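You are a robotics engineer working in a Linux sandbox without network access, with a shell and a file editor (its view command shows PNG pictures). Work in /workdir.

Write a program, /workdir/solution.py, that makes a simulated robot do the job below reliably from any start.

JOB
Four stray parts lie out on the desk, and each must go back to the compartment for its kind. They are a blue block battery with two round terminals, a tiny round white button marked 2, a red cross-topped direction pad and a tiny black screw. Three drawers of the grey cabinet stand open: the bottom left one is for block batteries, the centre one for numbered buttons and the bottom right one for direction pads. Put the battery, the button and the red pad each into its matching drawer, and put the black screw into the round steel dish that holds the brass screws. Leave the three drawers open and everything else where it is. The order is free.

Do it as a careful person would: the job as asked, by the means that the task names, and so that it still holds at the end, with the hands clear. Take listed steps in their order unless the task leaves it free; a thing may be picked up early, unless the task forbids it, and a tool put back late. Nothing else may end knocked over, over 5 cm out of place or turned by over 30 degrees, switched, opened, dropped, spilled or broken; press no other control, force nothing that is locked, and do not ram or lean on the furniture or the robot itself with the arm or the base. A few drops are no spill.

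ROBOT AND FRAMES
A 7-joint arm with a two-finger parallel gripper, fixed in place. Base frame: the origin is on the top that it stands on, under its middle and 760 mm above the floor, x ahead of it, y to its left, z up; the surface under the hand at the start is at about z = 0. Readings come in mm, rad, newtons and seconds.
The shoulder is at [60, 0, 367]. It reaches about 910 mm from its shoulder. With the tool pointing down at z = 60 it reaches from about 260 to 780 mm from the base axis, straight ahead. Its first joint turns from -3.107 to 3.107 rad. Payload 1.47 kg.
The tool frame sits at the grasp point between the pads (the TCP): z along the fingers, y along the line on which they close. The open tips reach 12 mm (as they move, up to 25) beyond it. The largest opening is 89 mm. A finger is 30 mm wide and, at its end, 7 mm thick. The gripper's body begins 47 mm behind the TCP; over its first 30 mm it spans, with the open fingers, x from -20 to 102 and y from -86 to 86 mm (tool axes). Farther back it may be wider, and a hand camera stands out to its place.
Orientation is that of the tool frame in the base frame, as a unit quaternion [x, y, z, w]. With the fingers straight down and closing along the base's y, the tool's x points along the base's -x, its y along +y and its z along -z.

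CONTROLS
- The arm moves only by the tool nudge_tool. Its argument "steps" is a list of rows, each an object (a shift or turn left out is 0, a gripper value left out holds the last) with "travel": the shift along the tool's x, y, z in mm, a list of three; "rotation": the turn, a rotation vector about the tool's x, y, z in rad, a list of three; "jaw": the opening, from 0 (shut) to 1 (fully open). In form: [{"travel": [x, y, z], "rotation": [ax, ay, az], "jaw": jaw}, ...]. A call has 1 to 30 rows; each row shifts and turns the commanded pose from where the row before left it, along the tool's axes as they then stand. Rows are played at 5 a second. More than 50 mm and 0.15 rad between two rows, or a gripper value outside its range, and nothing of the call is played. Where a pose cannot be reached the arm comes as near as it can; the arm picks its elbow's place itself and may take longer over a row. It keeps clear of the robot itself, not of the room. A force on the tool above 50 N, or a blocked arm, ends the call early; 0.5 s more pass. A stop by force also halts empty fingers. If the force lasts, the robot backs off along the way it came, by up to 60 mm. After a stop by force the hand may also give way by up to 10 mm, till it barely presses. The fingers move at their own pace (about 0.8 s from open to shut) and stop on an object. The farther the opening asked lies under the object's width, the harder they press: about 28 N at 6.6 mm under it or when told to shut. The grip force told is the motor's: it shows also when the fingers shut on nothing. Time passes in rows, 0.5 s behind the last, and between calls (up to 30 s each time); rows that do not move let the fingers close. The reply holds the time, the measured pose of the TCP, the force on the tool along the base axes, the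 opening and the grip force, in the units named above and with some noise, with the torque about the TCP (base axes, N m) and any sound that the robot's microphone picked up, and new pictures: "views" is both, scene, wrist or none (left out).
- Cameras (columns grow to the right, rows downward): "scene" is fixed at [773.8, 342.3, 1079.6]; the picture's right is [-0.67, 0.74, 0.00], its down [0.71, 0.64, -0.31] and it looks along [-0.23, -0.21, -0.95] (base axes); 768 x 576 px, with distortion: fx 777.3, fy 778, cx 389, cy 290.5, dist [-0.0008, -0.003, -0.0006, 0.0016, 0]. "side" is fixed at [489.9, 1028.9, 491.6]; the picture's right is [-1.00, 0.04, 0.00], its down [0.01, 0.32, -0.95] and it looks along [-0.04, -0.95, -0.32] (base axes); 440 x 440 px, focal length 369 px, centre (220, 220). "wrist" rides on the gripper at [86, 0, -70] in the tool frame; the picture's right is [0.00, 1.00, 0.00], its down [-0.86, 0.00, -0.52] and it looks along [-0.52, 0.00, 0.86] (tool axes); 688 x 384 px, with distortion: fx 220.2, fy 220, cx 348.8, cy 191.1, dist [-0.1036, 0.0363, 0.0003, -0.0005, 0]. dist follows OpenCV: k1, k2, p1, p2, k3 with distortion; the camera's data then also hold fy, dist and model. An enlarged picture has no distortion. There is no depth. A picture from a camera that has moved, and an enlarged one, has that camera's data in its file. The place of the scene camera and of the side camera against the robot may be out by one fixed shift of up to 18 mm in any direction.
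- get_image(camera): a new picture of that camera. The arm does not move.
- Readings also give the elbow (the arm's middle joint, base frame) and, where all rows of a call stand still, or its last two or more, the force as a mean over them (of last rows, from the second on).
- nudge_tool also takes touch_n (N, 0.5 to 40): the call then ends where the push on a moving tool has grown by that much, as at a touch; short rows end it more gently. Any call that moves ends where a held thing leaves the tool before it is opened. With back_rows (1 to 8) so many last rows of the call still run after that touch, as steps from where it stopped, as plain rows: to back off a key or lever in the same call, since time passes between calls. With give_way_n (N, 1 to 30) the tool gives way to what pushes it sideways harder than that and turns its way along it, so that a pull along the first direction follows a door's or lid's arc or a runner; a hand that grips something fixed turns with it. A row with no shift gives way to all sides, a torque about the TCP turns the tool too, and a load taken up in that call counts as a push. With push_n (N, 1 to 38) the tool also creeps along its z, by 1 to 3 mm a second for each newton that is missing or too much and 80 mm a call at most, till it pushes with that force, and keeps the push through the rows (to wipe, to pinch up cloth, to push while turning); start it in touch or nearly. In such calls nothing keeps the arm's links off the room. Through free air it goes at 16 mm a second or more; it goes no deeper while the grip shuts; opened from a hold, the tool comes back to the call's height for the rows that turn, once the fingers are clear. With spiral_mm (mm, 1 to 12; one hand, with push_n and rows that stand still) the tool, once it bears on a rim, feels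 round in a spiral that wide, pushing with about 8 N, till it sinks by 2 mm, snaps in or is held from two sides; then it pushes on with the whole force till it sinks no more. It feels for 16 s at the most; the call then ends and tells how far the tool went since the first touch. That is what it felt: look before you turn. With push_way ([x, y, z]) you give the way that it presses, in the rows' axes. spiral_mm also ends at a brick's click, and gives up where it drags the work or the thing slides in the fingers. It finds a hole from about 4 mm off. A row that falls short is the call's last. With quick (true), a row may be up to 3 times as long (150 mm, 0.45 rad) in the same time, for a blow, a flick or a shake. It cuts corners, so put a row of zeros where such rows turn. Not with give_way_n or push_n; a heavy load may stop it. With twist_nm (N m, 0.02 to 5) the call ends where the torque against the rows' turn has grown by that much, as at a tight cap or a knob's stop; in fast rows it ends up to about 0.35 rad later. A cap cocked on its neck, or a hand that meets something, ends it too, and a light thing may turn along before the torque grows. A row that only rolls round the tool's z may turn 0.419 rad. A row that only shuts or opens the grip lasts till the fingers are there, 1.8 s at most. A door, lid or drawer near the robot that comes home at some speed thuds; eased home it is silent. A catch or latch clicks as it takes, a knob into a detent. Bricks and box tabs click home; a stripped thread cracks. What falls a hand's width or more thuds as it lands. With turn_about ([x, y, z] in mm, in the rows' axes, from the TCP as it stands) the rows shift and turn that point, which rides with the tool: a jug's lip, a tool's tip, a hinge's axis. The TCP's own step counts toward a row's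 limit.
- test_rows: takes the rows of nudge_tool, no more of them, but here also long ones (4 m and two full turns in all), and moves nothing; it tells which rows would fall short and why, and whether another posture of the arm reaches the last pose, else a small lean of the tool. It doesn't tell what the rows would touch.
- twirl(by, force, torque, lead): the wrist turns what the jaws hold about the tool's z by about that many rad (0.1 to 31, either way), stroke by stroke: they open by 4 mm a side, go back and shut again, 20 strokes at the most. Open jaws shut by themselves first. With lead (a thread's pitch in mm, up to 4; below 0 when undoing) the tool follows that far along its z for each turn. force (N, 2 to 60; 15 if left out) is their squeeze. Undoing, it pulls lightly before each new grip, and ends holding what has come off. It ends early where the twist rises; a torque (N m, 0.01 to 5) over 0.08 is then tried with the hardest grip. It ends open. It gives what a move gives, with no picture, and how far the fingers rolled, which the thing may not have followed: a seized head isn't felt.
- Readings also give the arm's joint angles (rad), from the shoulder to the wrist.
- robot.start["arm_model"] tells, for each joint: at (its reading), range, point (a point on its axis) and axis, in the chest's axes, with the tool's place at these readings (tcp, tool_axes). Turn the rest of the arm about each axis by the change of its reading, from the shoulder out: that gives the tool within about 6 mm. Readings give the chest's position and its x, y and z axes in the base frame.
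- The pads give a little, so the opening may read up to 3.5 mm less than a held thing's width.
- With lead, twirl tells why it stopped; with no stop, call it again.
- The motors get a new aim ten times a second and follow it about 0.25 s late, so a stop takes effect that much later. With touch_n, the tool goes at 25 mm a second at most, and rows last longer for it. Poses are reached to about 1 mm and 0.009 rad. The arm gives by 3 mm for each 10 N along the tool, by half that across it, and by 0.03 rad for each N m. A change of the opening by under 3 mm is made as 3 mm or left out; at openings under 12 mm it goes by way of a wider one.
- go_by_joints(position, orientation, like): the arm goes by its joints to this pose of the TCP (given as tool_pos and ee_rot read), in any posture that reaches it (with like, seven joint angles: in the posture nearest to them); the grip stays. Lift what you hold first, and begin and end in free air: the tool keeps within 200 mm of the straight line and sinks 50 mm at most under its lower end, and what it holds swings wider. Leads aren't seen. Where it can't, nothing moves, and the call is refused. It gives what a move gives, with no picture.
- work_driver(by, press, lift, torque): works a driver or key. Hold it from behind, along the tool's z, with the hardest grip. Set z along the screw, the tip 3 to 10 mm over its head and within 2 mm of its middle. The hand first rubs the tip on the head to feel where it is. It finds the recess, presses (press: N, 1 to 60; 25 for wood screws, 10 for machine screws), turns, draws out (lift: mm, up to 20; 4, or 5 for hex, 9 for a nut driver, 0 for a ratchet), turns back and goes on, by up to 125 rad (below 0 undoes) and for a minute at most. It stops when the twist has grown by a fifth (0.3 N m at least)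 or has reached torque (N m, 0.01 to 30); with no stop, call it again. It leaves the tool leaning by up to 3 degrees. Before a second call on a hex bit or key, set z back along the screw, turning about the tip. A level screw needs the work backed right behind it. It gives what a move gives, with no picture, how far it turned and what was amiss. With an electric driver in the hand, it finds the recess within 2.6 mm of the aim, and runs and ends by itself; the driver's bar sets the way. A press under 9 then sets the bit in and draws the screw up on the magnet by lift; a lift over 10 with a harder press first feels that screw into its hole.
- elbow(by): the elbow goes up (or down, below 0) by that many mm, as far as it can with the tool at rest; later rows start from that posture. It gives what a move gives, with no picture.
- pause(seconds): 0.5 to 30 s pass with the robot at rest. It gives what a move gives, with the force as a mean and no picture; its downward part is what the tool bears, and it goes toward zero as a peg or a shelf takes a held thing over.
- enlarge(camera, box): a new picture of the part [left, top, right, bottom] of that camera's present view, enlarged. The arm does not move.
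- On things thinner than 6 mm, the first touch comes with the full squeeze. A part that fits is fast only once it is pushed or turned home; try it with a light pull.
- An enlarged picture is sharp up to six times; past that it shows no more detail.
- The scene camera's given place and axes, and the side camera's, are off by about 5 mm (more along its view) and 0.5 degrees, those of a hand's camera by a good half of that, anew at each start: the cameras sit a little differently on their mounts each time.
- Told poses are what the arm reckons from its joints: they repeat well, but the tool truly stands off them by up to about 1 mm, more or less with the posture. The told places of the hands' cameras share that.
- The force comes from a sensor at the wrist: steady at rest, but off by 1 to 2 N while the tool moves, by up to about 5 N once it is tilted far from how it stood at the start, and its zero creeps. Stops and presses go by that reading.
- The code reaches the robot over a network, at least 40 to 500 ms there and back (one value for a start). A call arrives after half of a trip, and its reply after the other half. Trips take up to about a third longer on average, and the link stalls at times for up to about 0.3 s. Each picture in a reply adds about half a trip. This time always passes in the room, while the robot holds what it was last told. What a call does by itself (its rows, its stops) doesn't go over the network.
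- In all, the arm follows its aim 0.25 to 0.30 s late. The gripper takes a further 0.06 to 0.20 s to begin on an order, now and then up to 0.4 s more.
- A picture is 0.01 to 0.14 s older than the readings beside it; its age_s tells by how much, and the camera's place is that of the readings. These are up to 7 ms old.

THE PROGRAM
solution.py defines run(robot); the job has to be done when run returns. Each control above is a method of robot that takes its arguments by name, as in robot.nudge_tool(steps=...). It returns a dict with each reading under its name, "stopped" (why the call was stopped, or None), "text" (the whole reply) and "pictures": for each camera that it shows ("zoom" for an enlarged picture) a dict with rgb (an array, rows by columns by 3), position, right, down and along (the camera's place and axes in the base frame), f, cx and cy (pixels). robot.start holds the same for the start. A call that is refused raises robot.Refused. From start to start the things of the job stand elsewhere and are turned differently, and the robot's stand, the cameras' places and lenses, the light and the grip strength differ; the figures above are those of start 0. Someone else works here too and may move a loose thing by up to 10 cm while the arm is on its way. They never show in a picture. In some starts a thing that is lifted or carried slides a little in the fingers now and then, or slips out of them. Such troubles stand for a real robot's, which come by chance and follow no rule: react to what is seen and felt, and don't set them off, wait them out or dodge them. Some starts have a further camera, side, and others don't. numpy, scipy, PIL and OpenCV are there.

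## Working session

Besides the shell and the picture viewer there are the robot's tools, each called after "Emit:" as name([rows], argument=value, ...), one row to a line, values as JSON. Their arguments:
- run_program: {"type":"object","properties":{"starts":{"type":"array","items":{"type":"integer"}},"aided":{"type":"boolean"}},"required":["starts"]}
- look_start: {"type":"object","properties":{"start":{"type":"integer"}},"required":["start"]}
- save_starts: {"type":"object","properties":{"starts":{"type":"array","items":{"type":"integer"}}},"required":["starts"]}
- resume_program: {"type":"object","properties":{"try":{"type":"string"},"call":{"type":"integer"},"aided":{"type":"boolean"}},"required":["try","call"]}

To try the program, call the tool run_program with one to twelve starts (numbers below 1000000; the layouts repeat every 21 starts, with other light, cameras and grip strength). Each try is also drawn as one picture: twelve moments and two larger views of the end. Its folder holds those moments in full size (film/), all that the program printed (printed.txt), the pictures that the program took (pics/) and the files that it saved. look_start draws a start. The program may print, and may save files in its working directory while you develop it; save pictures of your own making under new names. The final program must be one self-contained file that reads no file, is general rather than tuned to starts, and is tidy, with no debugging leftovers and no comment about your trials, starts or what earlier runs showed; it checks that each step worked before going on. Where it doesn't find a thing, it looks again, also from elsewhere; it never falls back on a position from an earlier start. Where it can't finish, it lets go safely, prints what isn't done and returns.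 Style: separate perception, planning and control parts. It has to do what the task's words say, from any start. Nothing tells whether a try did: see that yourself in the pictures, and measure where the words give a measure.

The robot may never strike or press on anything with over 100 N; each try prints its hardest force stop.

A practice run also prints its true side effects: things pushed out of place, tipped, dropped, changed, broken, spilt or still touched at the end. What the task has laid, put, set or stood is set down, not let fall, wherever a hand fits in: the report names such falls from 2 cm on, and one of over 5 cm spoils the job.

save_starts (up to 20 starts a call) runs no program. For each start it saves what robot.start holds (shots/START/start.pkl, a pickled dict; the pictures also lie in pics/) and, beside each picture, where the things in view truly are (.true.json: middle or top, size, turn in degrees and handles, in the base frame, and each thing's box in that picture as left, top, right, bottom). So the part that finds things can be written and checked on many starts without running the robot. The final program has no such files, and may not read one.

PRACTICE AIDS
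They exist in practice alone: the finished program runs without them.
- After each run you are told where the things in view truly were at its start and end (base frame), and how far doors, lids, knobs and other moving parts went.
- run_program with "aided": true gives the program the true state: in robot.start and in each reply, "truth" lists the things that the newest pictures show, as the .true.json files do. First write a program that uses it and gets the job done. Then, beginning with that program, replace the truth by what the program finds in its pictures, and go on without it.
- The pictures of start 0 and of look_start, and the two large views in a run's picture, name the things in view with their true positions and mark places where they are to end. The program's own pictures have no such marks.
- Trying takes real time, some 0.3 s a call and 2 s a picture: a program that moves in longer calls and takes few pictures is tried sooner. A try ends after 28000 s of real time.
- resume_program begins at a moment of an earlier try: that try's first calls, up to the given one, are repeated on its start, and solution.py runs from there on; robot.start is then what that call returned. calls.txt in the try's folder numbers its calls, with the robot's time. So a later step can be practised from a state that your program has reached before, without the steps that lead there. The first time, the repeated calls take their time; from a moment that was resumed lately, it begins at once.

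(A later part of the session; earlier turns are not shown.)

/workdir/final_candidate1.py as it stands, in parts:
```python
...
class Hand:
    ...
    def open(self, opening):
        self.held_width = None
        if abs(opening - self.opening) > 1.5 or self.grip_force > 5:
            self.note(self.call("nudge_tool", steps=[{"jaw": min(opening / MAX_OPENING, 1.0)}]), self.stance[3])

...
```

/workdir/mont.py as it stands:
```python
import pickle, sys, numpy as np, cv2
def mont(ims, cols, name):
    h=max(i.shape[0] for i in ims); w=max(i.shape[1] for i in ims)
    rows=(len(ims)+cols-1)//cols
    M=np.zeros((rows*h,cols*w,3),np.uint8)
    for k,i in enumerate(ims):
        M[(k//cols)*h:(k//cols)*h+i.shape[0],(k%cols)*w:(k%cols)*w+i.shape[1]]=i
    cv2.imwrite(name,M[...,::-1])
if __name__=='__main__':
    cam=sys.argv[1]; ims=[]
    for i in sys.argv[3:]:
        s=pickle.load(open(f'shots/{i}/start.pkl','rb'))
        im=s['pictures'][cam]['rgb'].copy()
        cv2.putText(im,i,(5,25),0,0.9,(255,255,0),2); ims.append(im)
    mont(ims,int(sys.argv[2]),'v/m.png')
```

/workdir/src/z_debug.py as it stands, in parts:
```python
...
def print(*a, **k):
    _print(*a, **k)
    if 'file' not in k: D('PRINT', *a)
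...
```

```bash
cd /workdir; cat build.sh; cat lg.sh; ./build.sh; wc -l solution.py; sed -n 60,255p src/c_planning.py
```

```text
#!/bin/bash
cd /workdir
if [ "$1" = final ]; then python3 -c "
print('\n\n\n'.join(open('src/'+f).read().strip('\n') for f in ('a_models.py','b_perception.py','c_planning.py','d_control.py','e_job.py')))" > solution.py
else cat src/[a-e]_*.py src/z_debug.py > solution.py; fi
python3 -c "import ast;ast.parse(open('solution.py').read())"; wc -l solution.py
#!/bin/bash
# lg.sh RUN [grep -v pattern]
d=$(python3 -c "
import glob,sys
a,_,b='$1'.partition('.');print(glob.glob('/workdir/runs/%03d_start%s'%(int(a),b or '*'))[0])")
grep -v "${2:-^$}" $d/log.txt | sed -e 's/  */ /g; s/\[ /[/g' | cut -c1-${3:-220}
2215 solution.py
2215 solution.py
    """Items in their order, without those whose stance is much like an earlier one."""
    kept = []
    for item in items:
        differences = [stance_of(item) - stance_of(other) for other in kept]
        if all(np.linalg.norm(d[:3]) + 100 * np.abs(wrap(d[3:])).sum() > 25 for d in differences):
            kept.append(item)
    return kept


@dataclass
class Load:
    """A held part: its size, and its centre and axes in the tool frame (one set, or one for each stance)."""
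    size: tuple
    centre: np.ndarray
    axes: np.ndarray

    def posed(self, stances):
        axes = attitude(stances)
        return stances[..., :3] + (axes @ self.centre[..., None])[..., 0], axes @ self.axes


@dataclass(frozen=True)
class Purchase:
    """Where the pads lie on a part: how far down from its top, and how far to one side of its middle."""
    bite: float = 19.0
    offset: float = 0.0
    cost: float = 0.0


@dataclass
class Grasp:
    """A way to take a part. It is `square` when the pads meet the part's faces, and not its edges."""
    part: Part
    purchase: Purchase
    stance: np.ndarray
    width: float
    load: Load
    square: bool
    cost: float = 0.0

    @property
    def opening(self):
        return self.width + 16.0

    @property
    def release_opening(self):
        return max(self.width + 7.0, 13.0)

    @property
    def hover(self):
        return shifted(self.stance, -HOVER * attitude(self.stance)[:, 2])


@dataclass
class Release:
    """Where to let go of a part.

    From `stance` the part would `drop` at the most, and the floor lies `height` lower. The hand may feel
    its way down by `sink` without meeting the place's contents.
    """
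    grasp: Grasp
    stance: np.ndarray
    drop: float
    height: float
    sink: float
    cost: float


@dataclass
class Route:
    """Stances joined by straight legs: out of where the hand is, then across to the way in at the goal."""
    way_out: np.ndarray
    way_in: np.ndarray

    @property
    def stances(self):
        return np.vstack([self.way_out, self.way_in])

    def with_descent(self, depth):
        """The route with a straight descent from its end as the way in."""
        return Route(self.stances[:-1], np.array([self.way_in[-1], shifted(self.way_in[-1], -depth * UP)]))


@lru_cache
def hand_shape(opening):
    boxes = hand_boxes(opening)
    return boxes, np.concatenate([box_edge_points(boxes[:2], 6.0), box_edge_points(boxes[2:], 45.0)])


@dataclass
class Room:
    """All that the hand has to keep clear of. The drawer `hollow` may be entered, and `held` taken by its handle."""
    arm: ArmModel
    cabinet: Cabinet
    clutter: tuple = ()
    hollow: tuple = None
    held: tuple = None

    def gaps(self, stances, opening, load=None):
        """For each stance the clearance from furniture, desk and loose things, and the slack in reach."""
        cabinet = self.cabinet
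        furniture = np.concatenate([cabinet.boxes(self.hollow, self.held), cabinet.keep_out()])
        bodies = [(stances[:, :3], attitude(stances), *hand_shape(round(opening)))]
        if load is not None:
            block = np.array([[-0.5], [0.5]])[None] * load.size
            bodies.append((*load.posed(stances), block, box_edge_points(block, 6.0)))
        gaps = np.full((len(stances), 4), 200.0)
        for positions, axes, boxes, outline in bodies:
            points = positions[:, None] + outline @ axes.transpose(0, 2, 1)
            fixed = np.minimum(box_gap(positions, axes, boxes, STAND),
                               box_gap(cabinet.to_local(positions), cabinet.axes.T @ axes, boxes, furniture))
            gaps[:, :2] = np.minimum(gaps[:, :2], np.c_[fixed, points[..., 2].min(1)])
            low = gaps[:, 1] < 150
            for clutter in self.clutter:
                gaps[low, 2] = np.minimum(gaps[low, 2], clutter.gap(points[low]).min(1))
        gaps[:, 3] = self.arm.slack(stances)
        return gaps

    def least_gaps(self, starts, ends, opening, load=None, count=12):
        """The least clearances on straight legs between stances."""
        stances = np.linspace(starts, ends, count + 1, axis=1)[:, 1:]
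        return self.gaps(stances.reshape(-1, 6), opening, load).reshape(len(starts), count, 4).min(1)


def plan_looks(room, lens, here, targets, eye, opening, leeway=40.0):
    """Stances that show the targets to the hand's camera from near the place `eye`, the best first."""
    cabinet, hand = room.cabinet, hand_boxes(opening)[:13] + np.array([[-4.0], [4.0]])
    walls = cabinet.boxes(room.hollow) + np.array([[1.0], [-1.0]])

    def stances(values):
        return shifted(values, -attitude(values) @ lens.position)

    def cost(values):
        poses = stances(values)
        in_tool = (targets - poses[:, None, :3]) @ attitude(poses)
        in_camera = (in_tool - lens.position) @ lens.axes
        beyond = np.abs(in_camera[..., :2]) / np.maximum(in_camera[..., 2:], 20.0) - (1.2, 0.72)
        hidden = (sight_blocked(lens.position, in_tool, hand) | sight_blocked(values[:, None, :3], targets, STAND)
                  | sight_blocked(cabinet.to_local(values[:, None, :3]), cabinet.to_local(targets), walls))
        unsafe = shortfall(room.gaps(poses, opening), EMPTY_MARGINS + (8, 8, 8, 22)) @ (6, 6, 2, 4)
        return (unsafe + 150 * hidden.mean(1) + 400 * np.maximum(beyond, 0).sum(-1).mean(1)
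                + 20 * (np.linalg.norm(values[:, :3] - eye, axis=1) / leeway) ** 2 + 20 * np.abs(values[:, 4])
                + 8 * np.abs(values[:, 5]) + 3 * np.abs(wrap(values[:, 3] - here[3])))

    reach = np.array([120.0, 120.0, 120.0, np.pi, 0.5, 0.9])
    middle = np.r_[eye, here[3], 0.0, 0.0]
    poses = stances(evolve(cost, middle - reach, middle + reach, samples=1200, seeds=10, rounds=18)[0])
    safe = (room.gaps(poses, opening) > (12, 40, -50, 0)).all(1)
    return distinct(poses[safe], lambda stance: stance)


def purchases(part):
    """A part may also be held off its middle: to keep clear of things, or to let a battery reach further down."""
    if part.is_toppled:
        return [Purchase(), Purchase(offset=-24.0, cost=5.0), Purchase(offset=24.0, cost=5.0)]
    shallow = [Purchase(bite=11.0, cost=5.0)] if part.kind == "battery" else []
    return [Purchase(), *shallow, Purchase(offset=-8.0, cost=12.0), Purchase(offset=8.0, cost=12.0)]


def make_grasp(part, purchase, azimuth, tilt):
    """The grasp that lays the pads on the upper part of a part, with the tool turned and tilted so."""
    turn = 0.0 if part.is_round else wrap(azimuth - part.yaw)
    quarters = round(turn / (np.pi / 2))
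    square = abs(turn - quarters * np.pi / 2) < 0.2
    if square:
        width, size, yaw = part.size[1 - quarters % 2], part.size, azimuth - quarters * np.pi / 2
    else:
        width = round(abs(np.sin(turn)) * part.size[0] + abs(np.cos(turn)) * part.size[1])
        size, yaw = (2 * part.radius, width, part.size[2]), azimuth
    stance = np.array([0.0, 0.0, 0.0, azimuth, 0.0, tilt])
    axes = attitude(stance)
    pad = np.array([(x, 0.0, fingertip(width) - z) for x in np.linspace(-15.5, 15.5, 17) for z in range(30)]) @ axes.T
    bite, lowest = min(part.size[2] - TIP_HEIGHT[part.kind], purchase.bite), pad[:, 2].min()
    bearing = pad[:, 2] < lowest + (bite / 3 if part.kind == "screw" else bite)
    stance[:3] = part.centre + purchase.offset * heading(azimuth) - pad[bearing].mean(0)
    stance[2] = part.floor + part.size[2] - bite - lowest
    load = Load(size, (part.centre - stance[:3]) @ axes, axes.T @ yaw_matrix(yaw))
    return Grasp(part, purchase, stance, width, load, square)


def plan_grasps(room, part, failed=()):
    """The grasps of a part that keep clear of the furniture, the best first and those like `failed` ones last."""
    is_battery, by_opening = part.kind == "battery", {}
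    tilts = range(-50, 81, 5) if is_battery else [0, -5, 5, -10, 10, -20, 20, -35, 35, -41, 41]
    for purchase, turn, tilt in product(purchases(part), range(0, 360, 15), tilts):
        if purchase.offset == 0 or (turn % (180 if part.is_toppled else 90) if is_battery else tilt) == 0:
            grasp = make_grasp(part, purchase, part.yaw + np.radians(turn), np.radians(tilt))
            by_opening.setdefault(grasp.opening, []).append(grasp)
    feasible = []
    for opening, grasps in by_opening.items():
        stances = np.array([grasp.stance for grasp in grasps])
        gaps = room.least_gaps(np.array([grasp.hover for grasp in grasps]), stances, opening, count=5)
        turns = (stances[:, 3] - part.yaw) * (not part.is_round)
        askew = np.abs(wrap(4 * turns)) / 4 + np.abs(np.sin(turns)) * (part.kind == "screw")
        repeats = sum(np.abs(wrap(stances[:, 3:] - stance[3:])).sum(1) < 0.3 for stance in failed)
        costs = (shortfall(gaps, (9, 0, 6, 25)) @ (3, 0, 2, 0.3) + shortfall(gaps[:, 2], -3) + 8 * repeats
```

Emit:
run_program(starts=[98,96])

```text
start 98: the program ran to its end; ended at 425 s after 172 calls; force stops 0; side effects: block battery was let fall 4 cm into its place; picture: runs/037_start98/film.png
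truly, at the start (base frame, mm): block battery middle [667.0, 113.0, 24.0], turned 13.0 degrees; bottom left spares cabinet drawer inside top [829.0, 162.0, 12.0], turned -135.0 degrees; face button middle [381.0, 165.0, 5.0], turned 26.0 degrees; middle middle spares cabinet drawer inside top [747.0, 80.0, 89.0], turned -135.0 degrees; red direction pad middle [494.0, 127.0, 4.0], turned -18.0 degrees; bottom right spares cabinet drawer inside top [665.0, -2.0, 12.0], turned -135.0 degrees; screw dish middle [177.0, 139.0, 12.0], turned -108.0 degrees; blue spare shell middle [648.0, -167.0, 620.0], turned -135.0 degrees; black spare shell middle [783.0, -33.0, 620.0], turned -135.0 degrees
truly, at the end (base frame, mm): block battery middle [790.0, 180.0, 25.0], turned -129.0 degrees; bottom left spares cabinet drawer inside top [829.0, 162.0, 12.0], turned -135.0 degrees; face button middle [731.0, 102.0, 94.0], turned 118.0 degrees; middle middle spares cabinet drawer inside top [747.0, 80.0, 89.0], turned -135.0 degrees; red direction pad middle [667.0, -10.0, 16.0], turned 120.0 degrees; bottom right spares cabinet drawer inside top [665.0, -2.0, 12.0], turned -135.0 degrees; small screw middle [179.0, 141.0, 16.0], turned -67.0 degrees; screw dish middle [177.0, 139.0, 12.0], turned -108.0 degrees; brass screw middle [192.0, 149.0, 16.0], turned -124.0 degrees; brass screw middle [189.0, 133.0, 16.0], turned -54.0 degrees; brass screw middle [161.0, 129.0, 16.0], turned 76.0 degrees
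truly, parts that move: top right spares cabinet drawer slides from 0 (shut) to 125 (open) mm: 0 at the start, 0 to 0 on the way, 0 at the end; isopropyl alcohol spray trigger turns from 0 (shut) to 20 (open) degrees: -0 at the start, -0 to -0 on the way, -0 at the end; bottom right spares cabinet drawer slides from 0 (shut) to 125 (open) mm: 120 at the start, 120 to 120 on the way, 120 at the end; charge key slides from 0 (shut) to 2 (open) mm: -0 at the start, -0 to -0 on the way, -0 at the end; middle middle spares cabinet drawer slides from 0 (shut) to 125 (open) mm: 120 at the start, 120 to 120 on the way, 120 at the end; bottom left spares cabinet drawer slides from 0 (shut) to 125 (open) mm: 120 at the start, 120 to 120.1 on the way, 120.1 at the end; top left spares cabinet drawer slides from 0 (shut) to 125 (open) mm: 0 at the start, 0 to 0 on the way, 0 at the end; top middle spares cabinet drawer slides from 0 (shut) to 125 (open) mm: 0 at the start, 0 to 0 on the way, 0 at the end
battery: put away
button: put away
pad: put away
screw: put away
all four parts are put away
cpu 57

start 96: the program ran to its end; ended at 625 s after 238 calls; force stops 0; side effects: none; picture: runs/037_start96/film.png
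truly, at the start (base frame, mm): block battery middle [141.0, 451.0, 24.0], turned -65.0 degrees; bottom left spares cabinet drawer inside top [472.0, 401.0, 12.0], turned -90.0 degrees; middle middle spares cabinet drawer inside top [472.0, 285.0, 89.0], turned -90.0 degrees; red direction pad middle [293.0, 167.0, 4.0], turned -141.0 degrees; bottom right spares cabinet drawer inside top [472.0, 169.0, 12.0], turned -90.0 degrees; screw dish middle [61.0, -249.0, 12.0], turned -89.0 degrees; face button middle [432.0, 307.0, 94.0], turned -90.0 degrees; middle middle spares cabinet drawer middle [470.0, 285.0, 107.0], slid to 120.0 (shut 0.0, open 125.0); face button middle [472.0, 307.0, 94.0], turned -90.0 degrees; face button middle [472.0, 263.0, 94.0], turned -90.0 degrees; top left spares cabinet drawer middle [590.0, 401.0, 184.0], slid to 0.0 (shut 0.0, open 125.0); block battery middle [432.0, 423.0, 36.0], turned -90.0 degrees; top middle spares cabinet drawer middle [590.0, 285.0, 184.0], slid to 0.0 (shut 0.0, open 125.0); open ink pad middle [80.0, 420.0, 6.0], turned -90.0 degrees; bottom left spares cabinet drawer middle [470.0, 401.0, 30.0], slid to 120.0 (shut 0.0, open 125.0); black spare shell middle [577.0, 230.0, 620.0], turned -90.0 degrees
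truly, at the end (base frame, mm): block battery middle [438.0, 381.0, 36.0], turned -179.0 degrees; bottom left spares cabinet drawer inside top [472.0, 401.0, 12.0], turned -90.0 degrees; face button middle [441.0, 285.0, 94.0], turned 180.0 degrees; middle middle spares cabinet drawer inside top [472.0, 285.0, 89.0], turned -90.0 degrees; red direction pad middle [450.0, 179.0, 20.0], turned 44.0 degrees; bottom right spares cabinet drawer inside top [472.0, 169.0, 12.0], turned -90.0 degrees; small screw middle [62.0, -259.0, 16.0], turned 172.0 degrees; screw dish middle [61.0, -249.0, 12.0], turned -89.0 degrees; brass screw middle [49.0, -264.0, 16.0], turned 95.0 degrees; brass screw middle [74.0, -251.0, 16.0], turned -35.0 degrees; brass screw middle [72.0, -235.0, 16.0], turned -105.0 degrees; grey-faced rumble motor middle [288.0, -332.0, 12.0], turned -86.0 degrees; black precision screwdriver middle [247.0, -387.0, 9.0], turned 161.0 degrees; pouch battery middle [297.0, -305.0, 13.0], turned -62.0 degrees; silver-faced rumble motor middle [311.0, -281.0, 12.0], turned -94.0 degrees
truly, parts that move: middle middle spares cabinet drawer slides from 0 (shut) to 125 (open) mm: 120 at the start, 120 to 120 on the way, 120 at the end; top left spares cabinet drawer slides from 0 (shut) to 125 (open) mm: 0 at the start, 0 to 0 on the way, 0 at the end; top middle spares cabinet drawer slides from 0 (shut) to 125 (open) mm: 0 at the start, 0 to 0 on the way, 0 at the end; bottom left spares cabinet drawer slides from 0 (shut) to 125 (open) mm: 120 at the start, 120 to 120 on the way, 120 at the end; top right spares cabinet drawer slides from 0 (shut) to 125 (open) mm: 0 at the start, 0 to 0 on the way, 0 at the end; bottom right spares cabinet drawer slides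 from 0 (shut) to 125 (open) mm: 120 at the start, 120 to 120 on the way, 120 at the end; isopropyl alcohol spray trigger turns from 0 (shut) to 20 (open) degrees: -0 at the start, -0 to -0 on the way, -0 at the end; charge key slides from 0 (shut) to 2 (open) mm: -0 at the start, -0 to -0 on the way, -0 at the end
battery: put away
button: put away
pad: put away
screw: put away
all four parts are put away
cpu 103
```

```bash
cd /workdir; cat src/z_debug.py; ./lg.sh 37.98 '^$' 200 | head -70
```

```text
# ---------------- debug harness
import pickle, time, sys, traceback
np.set_printoptions(suppress=True, precision=1, linewidth=220)
LOG = []; TRUE = []
def D(*a):
    with open('log.txt', 'a') as f: print(*a, file=f)
_look = Hand.look
def look(self, points=None):
    v = _look(self, points)
    names = [f.name for f in traceback.extract_stack()[-6:-1] if f.name not in ('look', 'look_at', 'w', 'run', '_run', 'front_view')]
    LOG.append(dict(tag=names[-1], view=dict(v.__dict__), stance=self.stance.copy(), cab=JOB.cabinet and (JOB.cabinet.origin, JOB.cabinet.yaw, JOB.cabinet.pushed_in)))
    D('LOOK', len(LOG) - 1, names[-1], 'f %.0f' % v.focal[0], 'eye', (JOB.cabinet.to_local(v.position) if JOB.cabinet else v.position).round(), np.degrees(self.stance[3:]).round())
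    return v
Hand.look = look
def short(r):
    if isinstance(r, Part): return 'Part(%s %s yaw %.0f h %.0f q %.2f)' % (r.kind, r.centre[:2], np.degrees(r.yaw) % 180, r.size[2], r.quality)
    if isinstance(r, Cabinet): return 'Cab(%s %.2f)' % (r.origin[:2], np.degrees(r.yaw))
    if isinstance(r, Release): return 'Rel(b%.0f o%.0f w %.0f gtilt %.0f gcost %.0f at %s %s drop %.0f h %.0f sink %.0f cost %.0f)' % (r.grasp.purchase.bite, r.grasp.purchase.offset, r.grasp.width, np.degrees(r.grasp.stance[5]), r.grasp.cost, JOB.cabinet.to_local(r.grasp.load.posed(r.stance)[0]).round(), np.degrees(r.stance[3:] - [JOB.cabinet.yaw, 0, 0]).round(), r.drop, r.height, r.sink, r.cost)
    if isinstance(r, Route): return 'Route(%s)' % [JOB.cabinet.to_local(s[:3]).round().astype(int).tolist() for s in r.stances]
    if isinstance(r, Place): return 'Place(%s)' % r.centre
    if isinstance(r, (list, tuple)): return '[' + ', '.join(short(x) for x in r[:4]) + ']'
    if isinstance(r, float): return '%.2f' % r
    return str(r)[:80]
def wrapit(owner, name, skip_empty=False):
    f = owner[name] if isinstance(owner, dict) else getattr(owner, name)
    def w(*a, **k):
        t = time.process_time(); r = f(*a, **k)
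        if not (skip_empty and not r): D('  ', name, short(r), '%.1fs' % (time.process_time() - t))
        return r
    if isinstance(owner, dict): owner[name] = w
    else: setattr(owner, name, w)
for n in ('guess_cabinet', 'fit_cabinet', 'measure_mount_error', 'measure_push', 'measure_dish', 'brass_area', 'newcomer_area', 'measure_white'): wrapit(globals(), n)
for n in ('find_parts', 'find_dishes'): wrapit(globals(), n, True)
for n in ('plan_transfer', 'look_again', 'straighten'): wrapit(Job, n)
class Spy:
    def __init__(s, r): s.r = r; s.start = r.start; s.Refused = r.Refused
    def __getattr__(s, n):
        def call(**k):
            try: r = getattr(s.r, n)(**k)
            except s.Refused as e: D('    REFUSED', n, e); raise
            for t in r.get('truth') or []: TRUE.append((len(LOG), t))
            s.n = s.__dict__.get('n', 0) + 1
            if n == 'test_rows':
                if r.get('would fall short'): D('    test_rows', len(k['steps']), str(r['would fall short'])[:300])
            elif n != 'enlarge':
                D('    #%d' % s.n, n[:5], len(k.get('steps', [])), k.get('touch_n', ''), (JOB.cabinet.to_local(r['tool_pos']) if JOB.cabinet else np.array(r['tool_pos'])), 'w', r['width'], 'F', np.array(r['force']), 'q', np.array(r['joint angles']), (r['stopped'] or '')[:90], r.get('sound') or '')
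            return r
        return call
_run = run
_init = Job.__init__
def init(self, robot):
    global JOB
    JOB = self; _init(self, robot)
Job.__init__ = init
_print = print
def print(*a, **k):
    _print(*a, **k)
    if 'file' not in k: D('PRINT', *a)
def run(robot):
    try: _run(Spy(robot))
    except Exception: _print(traceback.format_exc()[-1500:])
    finally:
        pickle.dump(dict(log=LOG, true=TRUE, white=JOB.white, mount=JOB.hand.mount_error, cab=JOB.cabinet and (JOB.cabinet.origin, JOB.cabinet.yaw), desk=JOB.desk and JOB.desk.filled), open('L.pkl', 'wb'))
        _print('cpu %.0f' % time.process_time())
 guess_cabinet [Cab([764. 56.] 135.00), 7.2402554] 0.4s
 #1 nudge 6 [339.3 134.3 454.6] w 88.7 F [0.1 0.1 0. ] q [1.2 -0.7 -0.5 2.2 -0.3 1.6 -2.3] 
 #2 go_by 0 [443.8 28.2 310.5] w 88.7 F [-0.8 -0.1 0.2] q [0. -0.6 -0. 2.8 0.5 0.5 2.3] 
LOOK 0 find_cabinet f 205 eye [347. -21. 325.] [207. -0. -32.]
 guess_cabinet [Cab([740. 80.] 135.00), 4.279437] 0.4s
LOOK 1 find_cabinet f 399 eye [347. -21. 325.] [207. -0. -32.]
 guess_cabinet [Cab([744. 82.] 135.00), 4.652901] 0.1s
 fit_cabinet [Cab([746.6 82.1] 134.98), 0.79] 0.1s
 measure_white [1.1 1. 0.9] 0.0s
 #6 nudge 17 [308.7 84.1 298. ] w 88.7 F [-0.3 -0.4 0.2] q [0.2 0.1 0.3 2.1 -0. 1. 2.4] 
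 #7 nudge 15 [443.3 -83.8 285.6] w 88.7 F [-0.3 0.6 0.4] q [0.7 0.8 0.4 1.1 -0.5 1.5 2.2] 
LOOK 2 look_over f 408 eye [387. -67. 380.] [296. -0. 19.]
LOOK 3 look_at_fingers f 517 eye [387. -67. 381.] [296. -0. 19.]
 measure_mount_error [[1.3 -2. -3.4], 1.00] 0.2s
 find_parts [Part(button [383. 162.5] yaw 136 h 10 q 1.00)] 0.0s
 #11 nudge 11 [227.9 -90.5 289.1] w 88.7 F [-0.2 0.4 0.4] q [0.4 0.8 0.3 1. -0.5 1.4 1.9] 
LOOK 4 look_over f 410 eye [171. -74. 387.] [296. 0. 19.]
 find_parts [Part(battery [670. 109.8] yaw 2 h 45 q 1.00)] 0.1s
 find_parts [Part(button [382.4 164. ] yaw 50 h 10 q 1.00)] 0.0s
 find_parts [Part(pad [496.9 126.1] yaw 105 h 8 q 1.00)] 0.0s
 #14 nudge 12 [218.6 153. 288.3] w 88.7 F [-0.2 0. 0.5] q [0.1 -0.1 0.3 2.2 -0.4 1. 1.7] 
LOOK 5 look_over f 415 eye [159. 167. 386.] [298. -0. 18.]
 find_parts [Part(battery [668.9 111.2] yaw 12 h 45 q 1.00)] 0.1s
 find_parts [Part(button [382.8 163.6] yaw 118 h 10 q 1.00)] 0.0s
 find_parts [Part(pad [497.4 125.8] yaw 62 h 8 q 1.00)] 0.0s
 find_parts [Part(screw [431.4 -56.3] yaw 3 h 4 q 0.97)] 0.2s
 #17 nudge 11 [193.7 368.3 287.1] w 88.7 F [-0.1 0.5 0.2] q [-0.1 -0.5 0.2 2.6 -0.3 1.1 2. ] 
LOOK 6 look_over f 368 eye [162. 412. 387.] [256. -0. 21.]
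 find_parts [Part(screw [430.5 -57.4] yaw 5 h 4 q 0.98), Part(screw [495.7 -186. ] yaw 59 h 4 q 0.42), Part(screw [594.9 -111.3] yaw 148 h 4 q 0.39), Part(screw [572.4 -108.7] yaw 30 h 4 q 0.38)] 0.5s
 find_dishes [[0.45, [266.2 -227.8 24. ]]] 0.4s
 #20 nudge 5 [137.2 325.3 286.8] w 88.7 F [0.1 0.2 0.2] q [-0.2 -0.2 0.2 2.4 -0.3 1.1 2. ] 
 #21 nudge 29 [214.9 340. 292.2] w 88.7 F [-0.5 -0.4 -0.7] q [0.5 -1. -0.7 2.9 -0.3 0.9 -0.1] 
 #22 nudge 29 [341.5 402.9 298.7] w 88.7 F [0.3 -0.3 -0.4] q [1.3 -0.9 -0.9 2.6 -0.4 1.8 -1.4] 
LOOK 7 look_over f 429 eye [405. 359. 384.] [496. 28. 17.]
 find_parts [Part(button [381.1 165.5] yaw 15 h 10 q 1.00)] 0.0s
 find_dishes [[0.80, [177.3 142. 24. ]]] 0.4s
 #25 nudge 12 [333.8 174.5 390.1] w 88.7 F [-0.4 -0.3 -0.1] q [1.7 -0.6 -0.9 2.2 -0.5 1.4 -1.4] 
 #26 go_by 0 [334.3 175.3 390. ] w 88.7 F [-0.4 -0.2 -0.2] q [0.6 -0.3 -0.1 2.2 -0. 1.3 0. ] 
 straighten None 0.6s
 #28 nudge 25 [327.9 171.8 293.2] w 88.7 F [0.2 -0.4 -0.2] q [0.9 -0.2 -0.5 2.3 0.2 1.1 -2. ] 
LOOK 8 look_over f 500 eye [392. 169. 388.] [132. 0. 15.]
 find_parts [Part(button [380.2 164.9] yaw 132 h 10 q 1.00), Part(button [459.2 439.8] yaw 83 h 10 q 0.40), Part(button [377.9 360. ] yaw 2 h 10 q 0.31)] 0.0s
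 find_parts [Part(screw [386.9 168.4] yaw 139 h 4 q 0.42)] 0.2s
 find_dishes [[0.73, [177.9 146. 24. ]]] 0.4s
 #31 nudge 12 [192. 4.4 159.1] w 88.7 F [-0.4 0.4 0.5] q [1.1 0.7 -0.6 1.9 -0.3 0.6 -1.5] 
LOOK 9 survey f 468 eye [304. -2. 176.] [131. -0. -31.]
 find_parts [Part(battery [666.7 111.7] yaw 10 h 45 q 1.00)] 0.1s
 fit_cabinet [Cab([748.2 81.3] 134.99), 0.77] 0.3s
 #34 nudge 17 [154.6 -26.5 178.3] w 88.7 F [-0.4 0. -0.1] q [0.7 0.9 -0.5 1.3 0.2 1.2 -1.1] 
 #35 nudge 17 [115.2 -58.5 196.6] w 88.7 F [-0.2 0. -0.4] q [0.7 0.9 -0.6 1.3 0.5 1. -0.4] 
 #36 nudge 4 [65.1 -58.8 196.8] w 88.7 F [-0.2 -0.3 -0.3] q [0.6 0.9 -0.6 1.2 0.6 1. -0.4] 
LOOK 10 look_into f 400 eye [37. -133. 281.] [22. -0. 8.]
 measure_push -1.00 0.1s
 fit_cabinet [Cab([748.3 81.4] 134.96), 0.75] 0.3s
 #39 nudge 6 [165.1 -58.8 196.9] w 88.7 F [-0.3 -0.4 0. ] q [0.8 0.8 -0.6 1.5 0.5 0.9 -0.3] 
 #40 nudge 15 [185.6 101.8 92.4] w 88.7 F [0. 0. 0.1] q [0.8 0.6 -0.5 2. 0.3 0.7 -1.1] 
LOOK 11 inspect f 440 eye [230. 15. 154.] [71. -0. -8.]
 find_parts [Part(battery [666.3 114.7] yaw 10 h 45 q 1.00)] 0.2s
 #43 nudge 15 [335.7 176.2 389.9] w 88.7 F [0.2 -0.4 -0.4] q [1.2 -0.4 -0.5 2.2 -0.2 1.3 -0.5] 
 #44 go_by 0 [335.2 176.6 389.6] w 88.7 F [-0.2 -0.3 0.3] q [0.6 -0.3 -0.1 2.2 -0. 1.3 0. ] 
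 straighten None 0.8s
 #46 nudge 24 [334.5 176.6 389.7] w 88.7 F [-0.3 -0.1 -0.2] q [0.3 -0.3 0.2 2.2 0.1 1.3 1.9] 
 #47 nudge 15 [335.1 175.9 389.9] w 88.7 F [0.1 0.5 0.7] q [0.5 0.3 0.5 1.8 -0.8 2. 2.5] 
 plan_transfer [Rel(b19 o-8 w 26 gtilt 65 gcost 25 at [41. -103. 65.] [-184. -3. 61.] drop 44 h 29 sink 4 cost 51), Route([[335, 176, 390], [198, -9, 102], [198, -9, 90], [143, -9, 78]]), Route([[94, 
 #49 nudge 1 [335. 176. 389.7] w 42.5 F [0. 0.3 0.7] q [0.5 0.3 0.5 1.8 -0.8 2. 2.5] 
 #50 nudge 16 [197.1 -8.4 102.1] w 42.5 F [-0.1 0.6 0.8] q [0.6 1.4 0.2 0.8 -1.1 1.8 2.4] 
 #51 nudge 3 [197.7 -8.9 89.9] w 42.5 F [0.1 0.5 0.9] q [0.7 1.4 0.2 0.7 -1.1 1.8 2.4] 
 #52 nudge 5 [142.3 -9.3 78.7] w 42.5 F [-0.2 0.4 1. ] q [0.6 1.5 0.2 0.6 -1.1 1.8 2.3] 
LOOK 12 look_again f 687 eye [165. -30. 190.] [-81. -0. 65.]
 find_parts [Part(battery [669.9 110.4] yaw 15 h 45 q 1.00)] 0.2s
```

View /workdir/runs/037_start98/film.png

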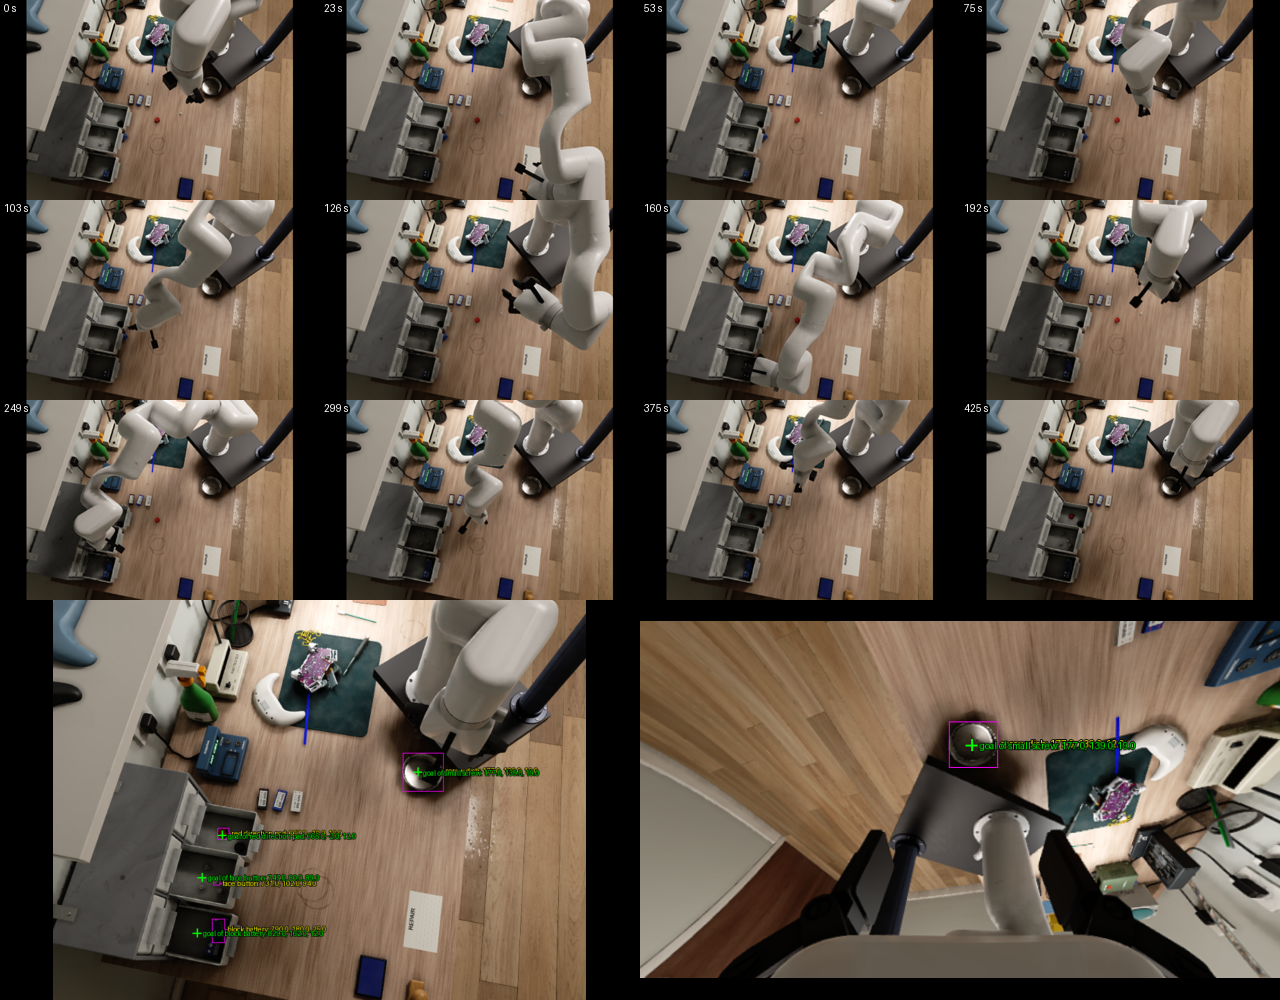

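```bash
cd /workdir; python3 - <<'E'
import glob,re,collections
rows=collections.defaultdict(list)
for f in sorted(glob.glob('runs/03*/log.txt')+glob.glob('runs/02[6-9]*/log.txt')):
    s=int(re.search(r'start(\d+)',f).group(1)); kind=None
    for l in open(f):
        m=re.search(r'plan_transfer \[Rel\(b(\d+) o(-?\d+) w (\d+) gtilt (-?\d+) gcost (\d+) at \[([^\]]*)\] \[([^\]]*)\] drop (\d+) h (\d+) sink (\d+)',l)
        if m:
            at=[float(x) for x in m.group(6).split()]
            if at[0]<70:
                k='bat' if at[1]<-58 else 'pad' if at[1]>58 else 'btn'
                rows[(s%21,k)].append(f"{s}:t{m.group(4)}/d{m.group(8)}/h{int(m.group(9))-int(m.group(10))}")
for k in sorted(rows): print(k,' '.join(rows[k]))
E
cat lib.py | head -60; grep -n "def open_place" -A25 src/*.py; grep -n "class Place" -A45 src/*.py | cut -d- -f3- | head -70
```

```text
(0, 'bat') 0:t60/d40/h15 63:t60/d41/h14
(0, 'btn') 0:t0/d14/h10 0:t0/d14/h10 0:t0/d12/h9 0:t-20/d12/h9 63:t0/d13/h9
(0, 'pad') 0:t0/d19/h10 0:t0/d27/h9 0:t0/d25/h10 63:t5/d24/h10 63:t0/d19/h10
(1, 'bat') 64:t10/d34/h9 64:t10/d34/h10
(1, 'btn') 64:t0/d14/h11
(1, 'pad') 64:t0/d26/h10
(2, 'bat') 44:t0/d22/h-4 65:t0/d20/h-4
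(2, 'btn') 44:t0/d12/h9 65:t0/d14/h11
(2, 'pad') 44:t0/d26/h10 65:t0/d26/h10
(3, 'bat') 45:t10/d31/h10 66:t5/d29/h12 66:t-10/d45/h21
(3, 'btn') 45:t0/d12/h10 66:t0/d14/h11
(3, 'pad') 45:t0/d26/h10 66:t0/d26/h9 66:t0/d27/h9 66:t0/d25/h8 66:t0/d26/h9
(4, 'bat') 46:t15/d38/h8 67:t15/d38/h8
(4, 'btn') 46:t0/d14/h11 67:t0/d12/h9
(4, 'pad') 46:t0/d23/h10 67:t0/d19/h9
(5, 'bat') 47:t20/d45/h9 68:t-50/d38/h12
(5, 'btn') 47:t0/d12/h9 68:t0/d14/h10
(5, 'pad') 47:t0/d27/h9 68:t0/d25/h9
(6, 'bat') 48:t55/d39/h6 69:t55/d40/h14
(6, 'btn') 48:t0/d12/h9 69:t0/d14/h11
(6, 'pad') 48:t0/d25/h9 69:t0/d26/h10
(7, 'bat') 49:t10/d33/h9 49:t25/d41/h19 70:t10/d34/h10
(7, 'btn') 49:t0/d12/h9 49:t0/d12/h9 49:t0/d14/h11 70:t0/d12/h9
(7, 'pad') 49:t0/d27/h9 70:t0/d26/h10
(8, 'bat') 50:t10/d37/h-4
(8, 'btn') 50:t0/d14/h9
(8, 'pad') 50:t0/d25/h9
(9, 'bat') 51:t45/d22/h-3 9:t15/d35/h11
(9, 'btn') 51:t0/d14/h12 51:t0/d12/h9 51:t0/d14/h11 51:t0/d14/h11 9:t0/d14/h11
(9, 'pad') 51:t0/d26/h9 51:t0/d25/h10 9:t0/d24/h10
(10, 'bat') 52:t5/d34/h-4
(10, 'btn') 52:t0/d12/h9
(10, 'pad') 52:t0/d23/h10
(11, 'bat') 74:t60/d42/h16
(11, 'btn') 74:t0/d13/h10
(11, 'pad') 74:t0/d24/h10
(12, 'bat') 54:t-10/d34/h-4 54:t-10/d34/h-3 75:t-40/d14/h-3 96:t-10/d34/h-4
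(12, 'btn') 54:t-5/d14/h11 54:t0/d14/h11 75:t-5/d14/h11 96:t-5/d14/h11
(12, 'pad') 54:t0/d22/h10 75:t0/d23/h9 96:t0/d22/h9
(13, 'bat') 76:t0/d27/h-3
(13, 'btn') 76:t0/d14/h11 76:t0/d12/h9
(13, 'pad') 76:t0/d27/h9
(14, 'bat') 56:t5/d30/h13 77:t65/d37/h21 98:t65/d44/h25
(14, 'btn') 56:t0/d12/h9 56:t0/d12/h9 77:t0/d14/h11 77:t0/d12/h9 77:t0/d14/h9 98:t0/d14/h12
(14, 'pad') 56:t0/d24/h9 77:t0/d26/h9 98:t0/d26/h10
(15, 'bat') 57:t-35/d19/h-3 57:t10/d34/h9
(15, 'btn') 57:t0/d12/h9 57:t0/d13/h9
(15, 'pad') 57:t0/d26/h10 57:t0/d26/h10
(16, 'bat') 100:t15/d15/h-3
(16, 'btn') 79:t-35/d14/h11 79:t-35/d12/h6 100:t-20/d11/h7 100:t-41/d14/h9 100:t-35/d13/h9
(16, 'pad') 100:t-5/d22/h10 100:t-5/d19/h10
(18, 'bat') 60:t-30/d25/h-3
(18, 'btn') 60:t0/d13/h10 60:t0/d12/h9 60:t0/d12/h9
(18, 'pad') 60:t0/d27/h10 60:t0/d27/h10 60:t0/d25/h10 60:t0/d28/h9
(19, 'bat') 61:t-25/d16/h-3 61:t-25/d16/h-3
(19, 'btn') 61:t0/d14/h11
(19, 'pad') 61:t0/d25/h10
(20, 'bat') 62:t20/d41/h11
(20, 'btn') 62:t0/d14/h12
(20, 'pad') 62:t0/d23/h10
import pickle,glob,sys,time,numpy as np,cv2
for f in('a_models','b_perception','c_planning','d_control','e_job'): exec(open(f'/workdir/src/{f}.py').read())
from mont import mont
import truth
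np.set_printoptions(suppress=True,precision=2,linewidth=220)
def rundir(n):
    a,_,b=str(n).partition('.');return glob.glob('/workdir/runs/%03d_start%s'%(int(a),b or '*'))[0]
def start_of(n): return int(rundir(n).split('start')[1].split('_')[0])
def load(n):
    L=pickle.load(open(rundir(n)+'/L.pkl','rb'))
    for e in L['log']:
        v=View.__new__(View);v.__dict__.update(e['view']);e['v']=v
    L['start']=start_of(n)
    d,o,u,_=truth.layout(L['start']%21);L['truth']=d;L['tcab']=Cabinet(np.r_[o,0],np.arctan2(u[1],u[0]))
    return L
def label(im,t):
    im=np.ascontiguousarray(im).copy();cv2.putText(im,str(t),(5,22),0,0.7,(255,255,0),2);return im
if __name__=='__main__':
    L=load(sys.argv[1]);ids=[int(a) for a in sys.argv[2:]]
    mont([label(L['log'][i]['v'].rgb,f"{i} {L['log'][i]['tag']}") for i in ids],2 if len(ids)<9 else 3,'v/m.png')
def desk_until(L,i):
    cab=Cabinet(*L['log'][i]['cab']);desk=DeskMap(Cabinet(*next(e['cab'] for e in L['log'] if e['cab'])),L['white'])
    for e in L['log'][:i+1]:
        if e['tag'] not in('find_cabinet','look_at_fingers'): desk.add(e['v'])
    return cab,desk
ARM=ArmModel(pickle.load(open('/workdir/shots/13/start.pkl','rb')))
src/b_perception.py:620:def open_place(clutter, cabinet):
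src/b_perception.py-621-    """A bare stretch of the desk before the cabinet."""
src/b_perception.py-622-    local = np.array(list(product(range(190, 281, 10), range(-120, 161, 10), [0.0])))
src/b_perception.py-623-    spots = cabinet.to_base(local)
src/b_perception.py-624-    elbow_room = np.minimum(clutter.gap(spots), 70.0) - 0.1 * np.linalg.norm(local - [210, 0, 0], axis=1)
src/b_perception.py-625-    return Place("desk", spots[elbow_room.argmax()], cabinet.yaw, np.full(2, 10.0), clutter)
src/b_perception.py-626-
src/b_perception.py-627-
src/b_perception.py-628-def newcomer_area(place, earlier, view, kind):
src/b_perception.py-629-    """Area of the largest patch of a place's floor that has come to look like a kind of part; shadows do not.
src/b_perception.py-630-
src/b_perception.py-631-    What lay in a drawer before may have shifted with it, so there the whole of such area must have grown, too.
src/b_perception.py-632-    """
src/b_perception.py-633-    raster, floor = place.contents.raster, place.floor
src/b_perception.py-634-    grid = raster.points(place.centre[2])
src/b_perception.py-635-
src/b_perception.py-636-    def resemblance(picture):
src/b_perception.py-637-        red, green, blue = np.moveaxis(picture.sample(picture.logs(1.0), grid), -1, 0)
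src/b_perception.py-638-        if kind in ("battery", "pad"):
src/b_perception.py-639-            tint = blue - red if kind == "battery" else red - green
src/b_perception.py-640-            return tint - np.median(tint[floor])
src/b_perception.py-641-        operation = cv2.MORPH_TOPHAT if kind == "button" else cv2.MORPH_BLACKHAT
src/b_perception.py-642-        return cv2.morphologyEx(green, operation, disc(0.9 * PART_SIZE[kind][1] / raster.cell))
src/b_perception.py-643-
src/b_perception.py-644-    before, now, seen = resemblance(earlier), resemblance(view), floor & view.sees(grid)
src/b_perception.py-645-    changed = (now - cv2.dilate(before, disc(1.0 / raster.cell)) > 0.2) & seen
src/b_perception.py:576:class Place:
    """A level floor to set a part down on, within `half` of its centre, and what already lies there.

    `floor` marks its cells in the raster of the contents, and `snapshots` show it before the part came.
    """
    name: str
    centre: np.ndarray
    yaw: float
    half: np.ndarray
    contents: Clutter
    floor: np.ndarray = None
    snapshots: list = None
    drawer: tuple = None

    def spot(self, local):
        return np.c_[local, np.zeros(len(local))] @ yaw_matrix(self.yaw).T + self.centre


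def drawer_place(snapshot, cabinet, kind):
    """What lies in a drawer is taken to be as tall as the kind of part that it is for."""
    drawer, view = DRAWER_OF[kind], snapshot.view
    low, high = cabinet.inside(drawer)
    centre, half = cabinet.to_base(np.r_[(low + high)[:2] / 2, low[2]]), (high - low)[:2] / 2
    raster = Raster(centre, 150, 0.75)
    grid = raster.points(centre[2])
    floor = (np.abs((grid - centre) @ cabinet.axes)[..., :2] < half - 4).all(-1)
    floor[floor] = view.sees(grid[floor], cabinet, drawer)
    floor = morph(floor, cv2.MORPH_ERODE, 3)
    things = floor_things(view, raster, centre[2], floor)
    contents = Clutter(raster, [(centre[2] + PART_SIZE[kind][2] + (4 if kind == "battery" else 0), things)])
    return Place("drawer", centre, cabinet.yaw, half - 10, contents, floor, [snapshot], drawer)


def dish_place(snapshot, rim_centre):
    centre = np.r_[rim_centre[:2], DISH_FLOOR]
    raster = Raster(centre, 120, 0.5)
    grid = raster.points(DISH_FLOOR)
    radius = np.linalg.norm(grid - centre, axis=-1)
    screws = floor_things(snapshot.view, raster, DISH_FLOOR, radius < DISH_FLOOR_RADIUS - 6)
    wall = (radius > DISH_FLOOR_RADIUS - 4) & (radius < DISH_RADIUS + 1)
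    contents = Clutter(raster, [(DISH_FLOOR + 3, screws), (DISH_RIM, wall)])
    return Place("dish", centre, 0.0, np.full(2, 18.0), contents, radius < DISH_FLOOR_RADIUS, [snapshot])


def open_place(clutter, cabinet):
    """A bare stretch of the desk before the cabinet."""
```

```bash
cd /workdir; python3 - <<'E'
from mont import mont
from PIL import Image
import numpy as np, cv2, glob
def L(p,t):
    a=np.array(Image.open(p).convert('RGB'))
    cv2.putText(a,t,(5,25),0,0.8,(255,255,0),2); return a
ims=[L(f'runs/036_start96/pics/{n:03d}_zoom.png',f'036:{n}') for n in (256,262,268,286)]
mont(ims,2,'v/pad96.png')
E
grep -n "" runs/036_start96/calls.txt | sed -n 196,232p | cut -d: -f2 | tr '\n' ';'; echo; ./lg.sh 37.96 '^$' 190 | grep -n "plan_transfer" | cut -c1-160; ./lg.sh 37.96 '^$' 150 | awk '/button: put away/,/pad: put away/' | grep -v find_parts
```

```text
196 523.2 s nudge_tool;197 528.4 s nudge_tool;198 533.2 s nudge_tool;199 534.5 s nudge_tool;200 537.6 s nudge_tool;201 539.0 s nudge_tool;202 540.2 s nudge_tool;203 541.6 s nudge_tool;204 543.6 s nudge_tool;205 545.0 s nudge_tool;206 547.6 s nudge_tool;207 550.7 s nudge_tool;208 552.5 s nudge_tool;209 553.5 s test_rows;210 558.9 s nudge_tool;211 564.3 s nudge_tool;212 564.6 s enlarge;213 566.0 s test_rows;214 570.2 s nudge_tool;215 570.5 s enlarge;216 572.5 s test_rows;217 576.3 s nudge_tool;218 578.2 s go_by_joints;219 579.2 s test_rows;220 585.4 s nudge_tool;221 585.6 s enlarge;222 592.5 s test_rows;223 594.1 s nudge_tool;224 599.1 s nudge_tool;225 600.7 s nudge_tool;226 600.9 s enlarge;227 604.3 s nudge_tool;228 606.5 s nudge_tool;229 607.9 s nudge_tool;230 609.7 s nudge_tool;231 615.3 s nudge_tool;232 620.9 s nudge_tool;
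59: plan_transfer [Rel(b11 o0 w 26 gtilt -10 gcost 14 at [32. -97. 55.] [-88. -4. -8.] drop 34 h 19 sink 23 cost 29), Route([[410, -198, 144], [350, -158, 160],
98: plan_transfer [Rel(b19 o0 w 10 gtilt -5 gcost 12 at [27. 2. 108.] [-34. 0. -5.] drop 14 h 14 sink 3 cost 20), Route([[263, -64, 390], [228, 166, 105], [228,
136: plan_transfer [Rel(b19 o0 w 25 gtilt 0 gcost 3 at [21. 105. 38.] [-317. -3. -13.] drop 22 h 19 sink 10 cost 20), Route([[221, 41, 124], [235, 118, 103], [1
245: plan_transfer [Rel(b19 o0 w 4 gtilt 0 gcost 4 at [409. 546. 24.] [-270. -0. -1.] drop 8 h 7 sink 3 cost 11), Route([[107, 232, 120], [113, 243, 175], [129,
PRINT button: put away
 #106 nudge 10 [101.9 96. 192.8] w 88.8 F [-0.1 0.8 0. ] q [0.6 -0.2 -0. 2.7 -0.2 0.5 1. ] 
LOOK 18 look_into f 412 eye [28. 111. 278.] [-11. 0. 8.]
 measure_push -3.00 0.1s
 fit_cabinet [Cab([470.7 285.5] 179.96), 0.82] 0.3s
 #109 nudge 14 [222.7 42.1 135.6] w 88.8 F [-0.3 0.2 -0.1] q [0.7 -0.1 0.2 2.8 0.1 0.4 2. ] 
 #110 nudge 3 [220.7 41.3 124.2] w 88.8 F [-0.5 0. 0.2] q [0.7 -0.1 0.2 2.8 0. 0.4 2. ] 
LOOK 19 inspect f 544 eye [182. 120. 198.] [-63. -0. 0.]
 plan_transfer [Rel(b19 o0 w 25 gtilt 0 gcost 3 at [21. 105. 38.] [-317. -3. -13.] drop 22 h 19 sink 10 cost 20), Route([[221, 41, 124], [235, 118, 10
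 #113 nudge 1 [220.8 41.3 124.3] w 41.2 F [-0.4 0. 0. ] q [0.7 -0.1 0.2 2.8 0. 0.4 2. ] 
 #114 nudge 22 [234.6 119.3 103.8] w 41.2 F [-0.2 0.5 -0.4] q [0.9 -0.1 -0.1 3. -0.1 0.2 0.2] 
 #115 nudge 5 [180.3 117.8 90.3] w 41.2 F [-0.2 0.6 -0.1] q [0.8 0. -0.2 2.9 0. 0.2 -0. ] 
LOOK 20 look_again f 705 eye [110. 68. 164.] [35. 0. -0.]
 look_again Part(pad [291.7 166.2] yaw 30 h 8 q 1.00) 0.1s
 #117 nudge 10 4.0 [179.6 118.9 33.3] w 41.2 F [0. 0.2 -0.1] q [0.7 0.3 0. 2.8 0.2 -0. -0.2] 
 #118 nudge 8 2.5 [179.3 118.9 26.7] w 41.2 F [-0.4 0.3 -0.2] q [0.6 0.4 0. 2.8 0.2 -0.1 -0.2] 
 #119 nudge 1 [179.3 119. 26.7] w 23.2 F [-0.4 0.5 -0.3] q [0.6 0.4 0. 2.8 0.2 -0.1 -0.2] 
 #120 nudge 6 [185.5 129. 81.2] w 23.2 F [-0.3 0.1 -0.2] q [0.8 0.1 -0.2 2.9 0.1 0.1 -0.1] 
 #121 nudge 24 [166.7 126.2 92.4] w 23.2 F [-0.3 0.2 0. ] q [0.9 0.1 -0.3 2.8 0.2 0.3 0.7] 
 #122 nudge 24 [148.6 122.4 104.2] w 23.2 F [-0.1 0.6 0.1] q [0.8 0. -0.3 2.8 0.6 0.3 1.4] 
 #123 nudge 24 [130.9 119.2 114. ] w 23.2 F [-0.1 0.7 -0.6] q [0.9 0. -0.2 2.8 1. 0.1 2.1] 
 #124 nudge 17 3.5 [29.3 118.4 115.4] w 23.2 F [-0.4 0. -0.3] q [0.8 0.2 -0.3 2.6 0.9 0.2 2.1] 
 #125 nudge 10 3.5 [25. 108.7 58.8] w 23.2 F [-0.3 0.3 -0.3] q [0.6 0.4 -0.1 2.4 1.2 0.1 1.8] 
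 #126 nudge 10 2.5 [24.1 109.6 49.7] w 23.2 F [-0.2 0.7 -0.6] q [0.6 0.5 -0. 2.4 1.2 0.1 1.7] 
 #127 nudge 1 [24.1 109.6 49.6] w 31.6 F [-0.3 0.4 -0.5] q [0.6 0.5 -0. 2.4 1.2 0.1 1.7] 
 #128 nudge 3 [24.3 109.1 59.4] w 31.6 F [-0.4 0.2 -0.4] q [0.6 0.4 -0.1 2.4 1.2 0.1 1.8] 
 #129 nudge 6 [31. 119.3 114.7] w 31.6 F [-0.5 0.4 -0.2] q [0.8 0.2 -0.3 2.6 0.9 0.2 2.1] 
 #130 nudge 9 [129.4 118.8 115. ] w 31.6 F [-0.1 0.4 -0.4] q [0.9 0. -0.2 2.8 1. 0.1 2.1] 
 #131 nudge 8 [141. 134.1 193. ] w 31.6 F [-0.5 0.5 -0.4] q [0.5 -0.4 -0. 3. 0.2 0.4 2.7] 
 #132 nudge 1 [140.9 134. 193. ] w 88.4 F [-0.5 0.4 -0.3] q [0.5 -0.4 -0. 3. 0.2 0.4 2.7] 
 #134 nudge 17 [120.9 115.5 192.7] w 88.4 F [-0.5 0.3 -0.4] q [0.7 -0.2 -0.2 2.7 0. 0.7 1.8] 
 #135 nudge 17 [102.4 95.9 192.5] w 88.4 F [-0.4 0.3 -0.3] q [0.7 -0.2 -0.2 2.7 -0.3 0.5 1. ] 
LOOK 21 retake f 412 eye [29. 111. 278.] [-11. -0. 8.]
 measure_push -3.00 0.1s
 newcomer_area 580.50 0.0s
PRINT pad: put away
```

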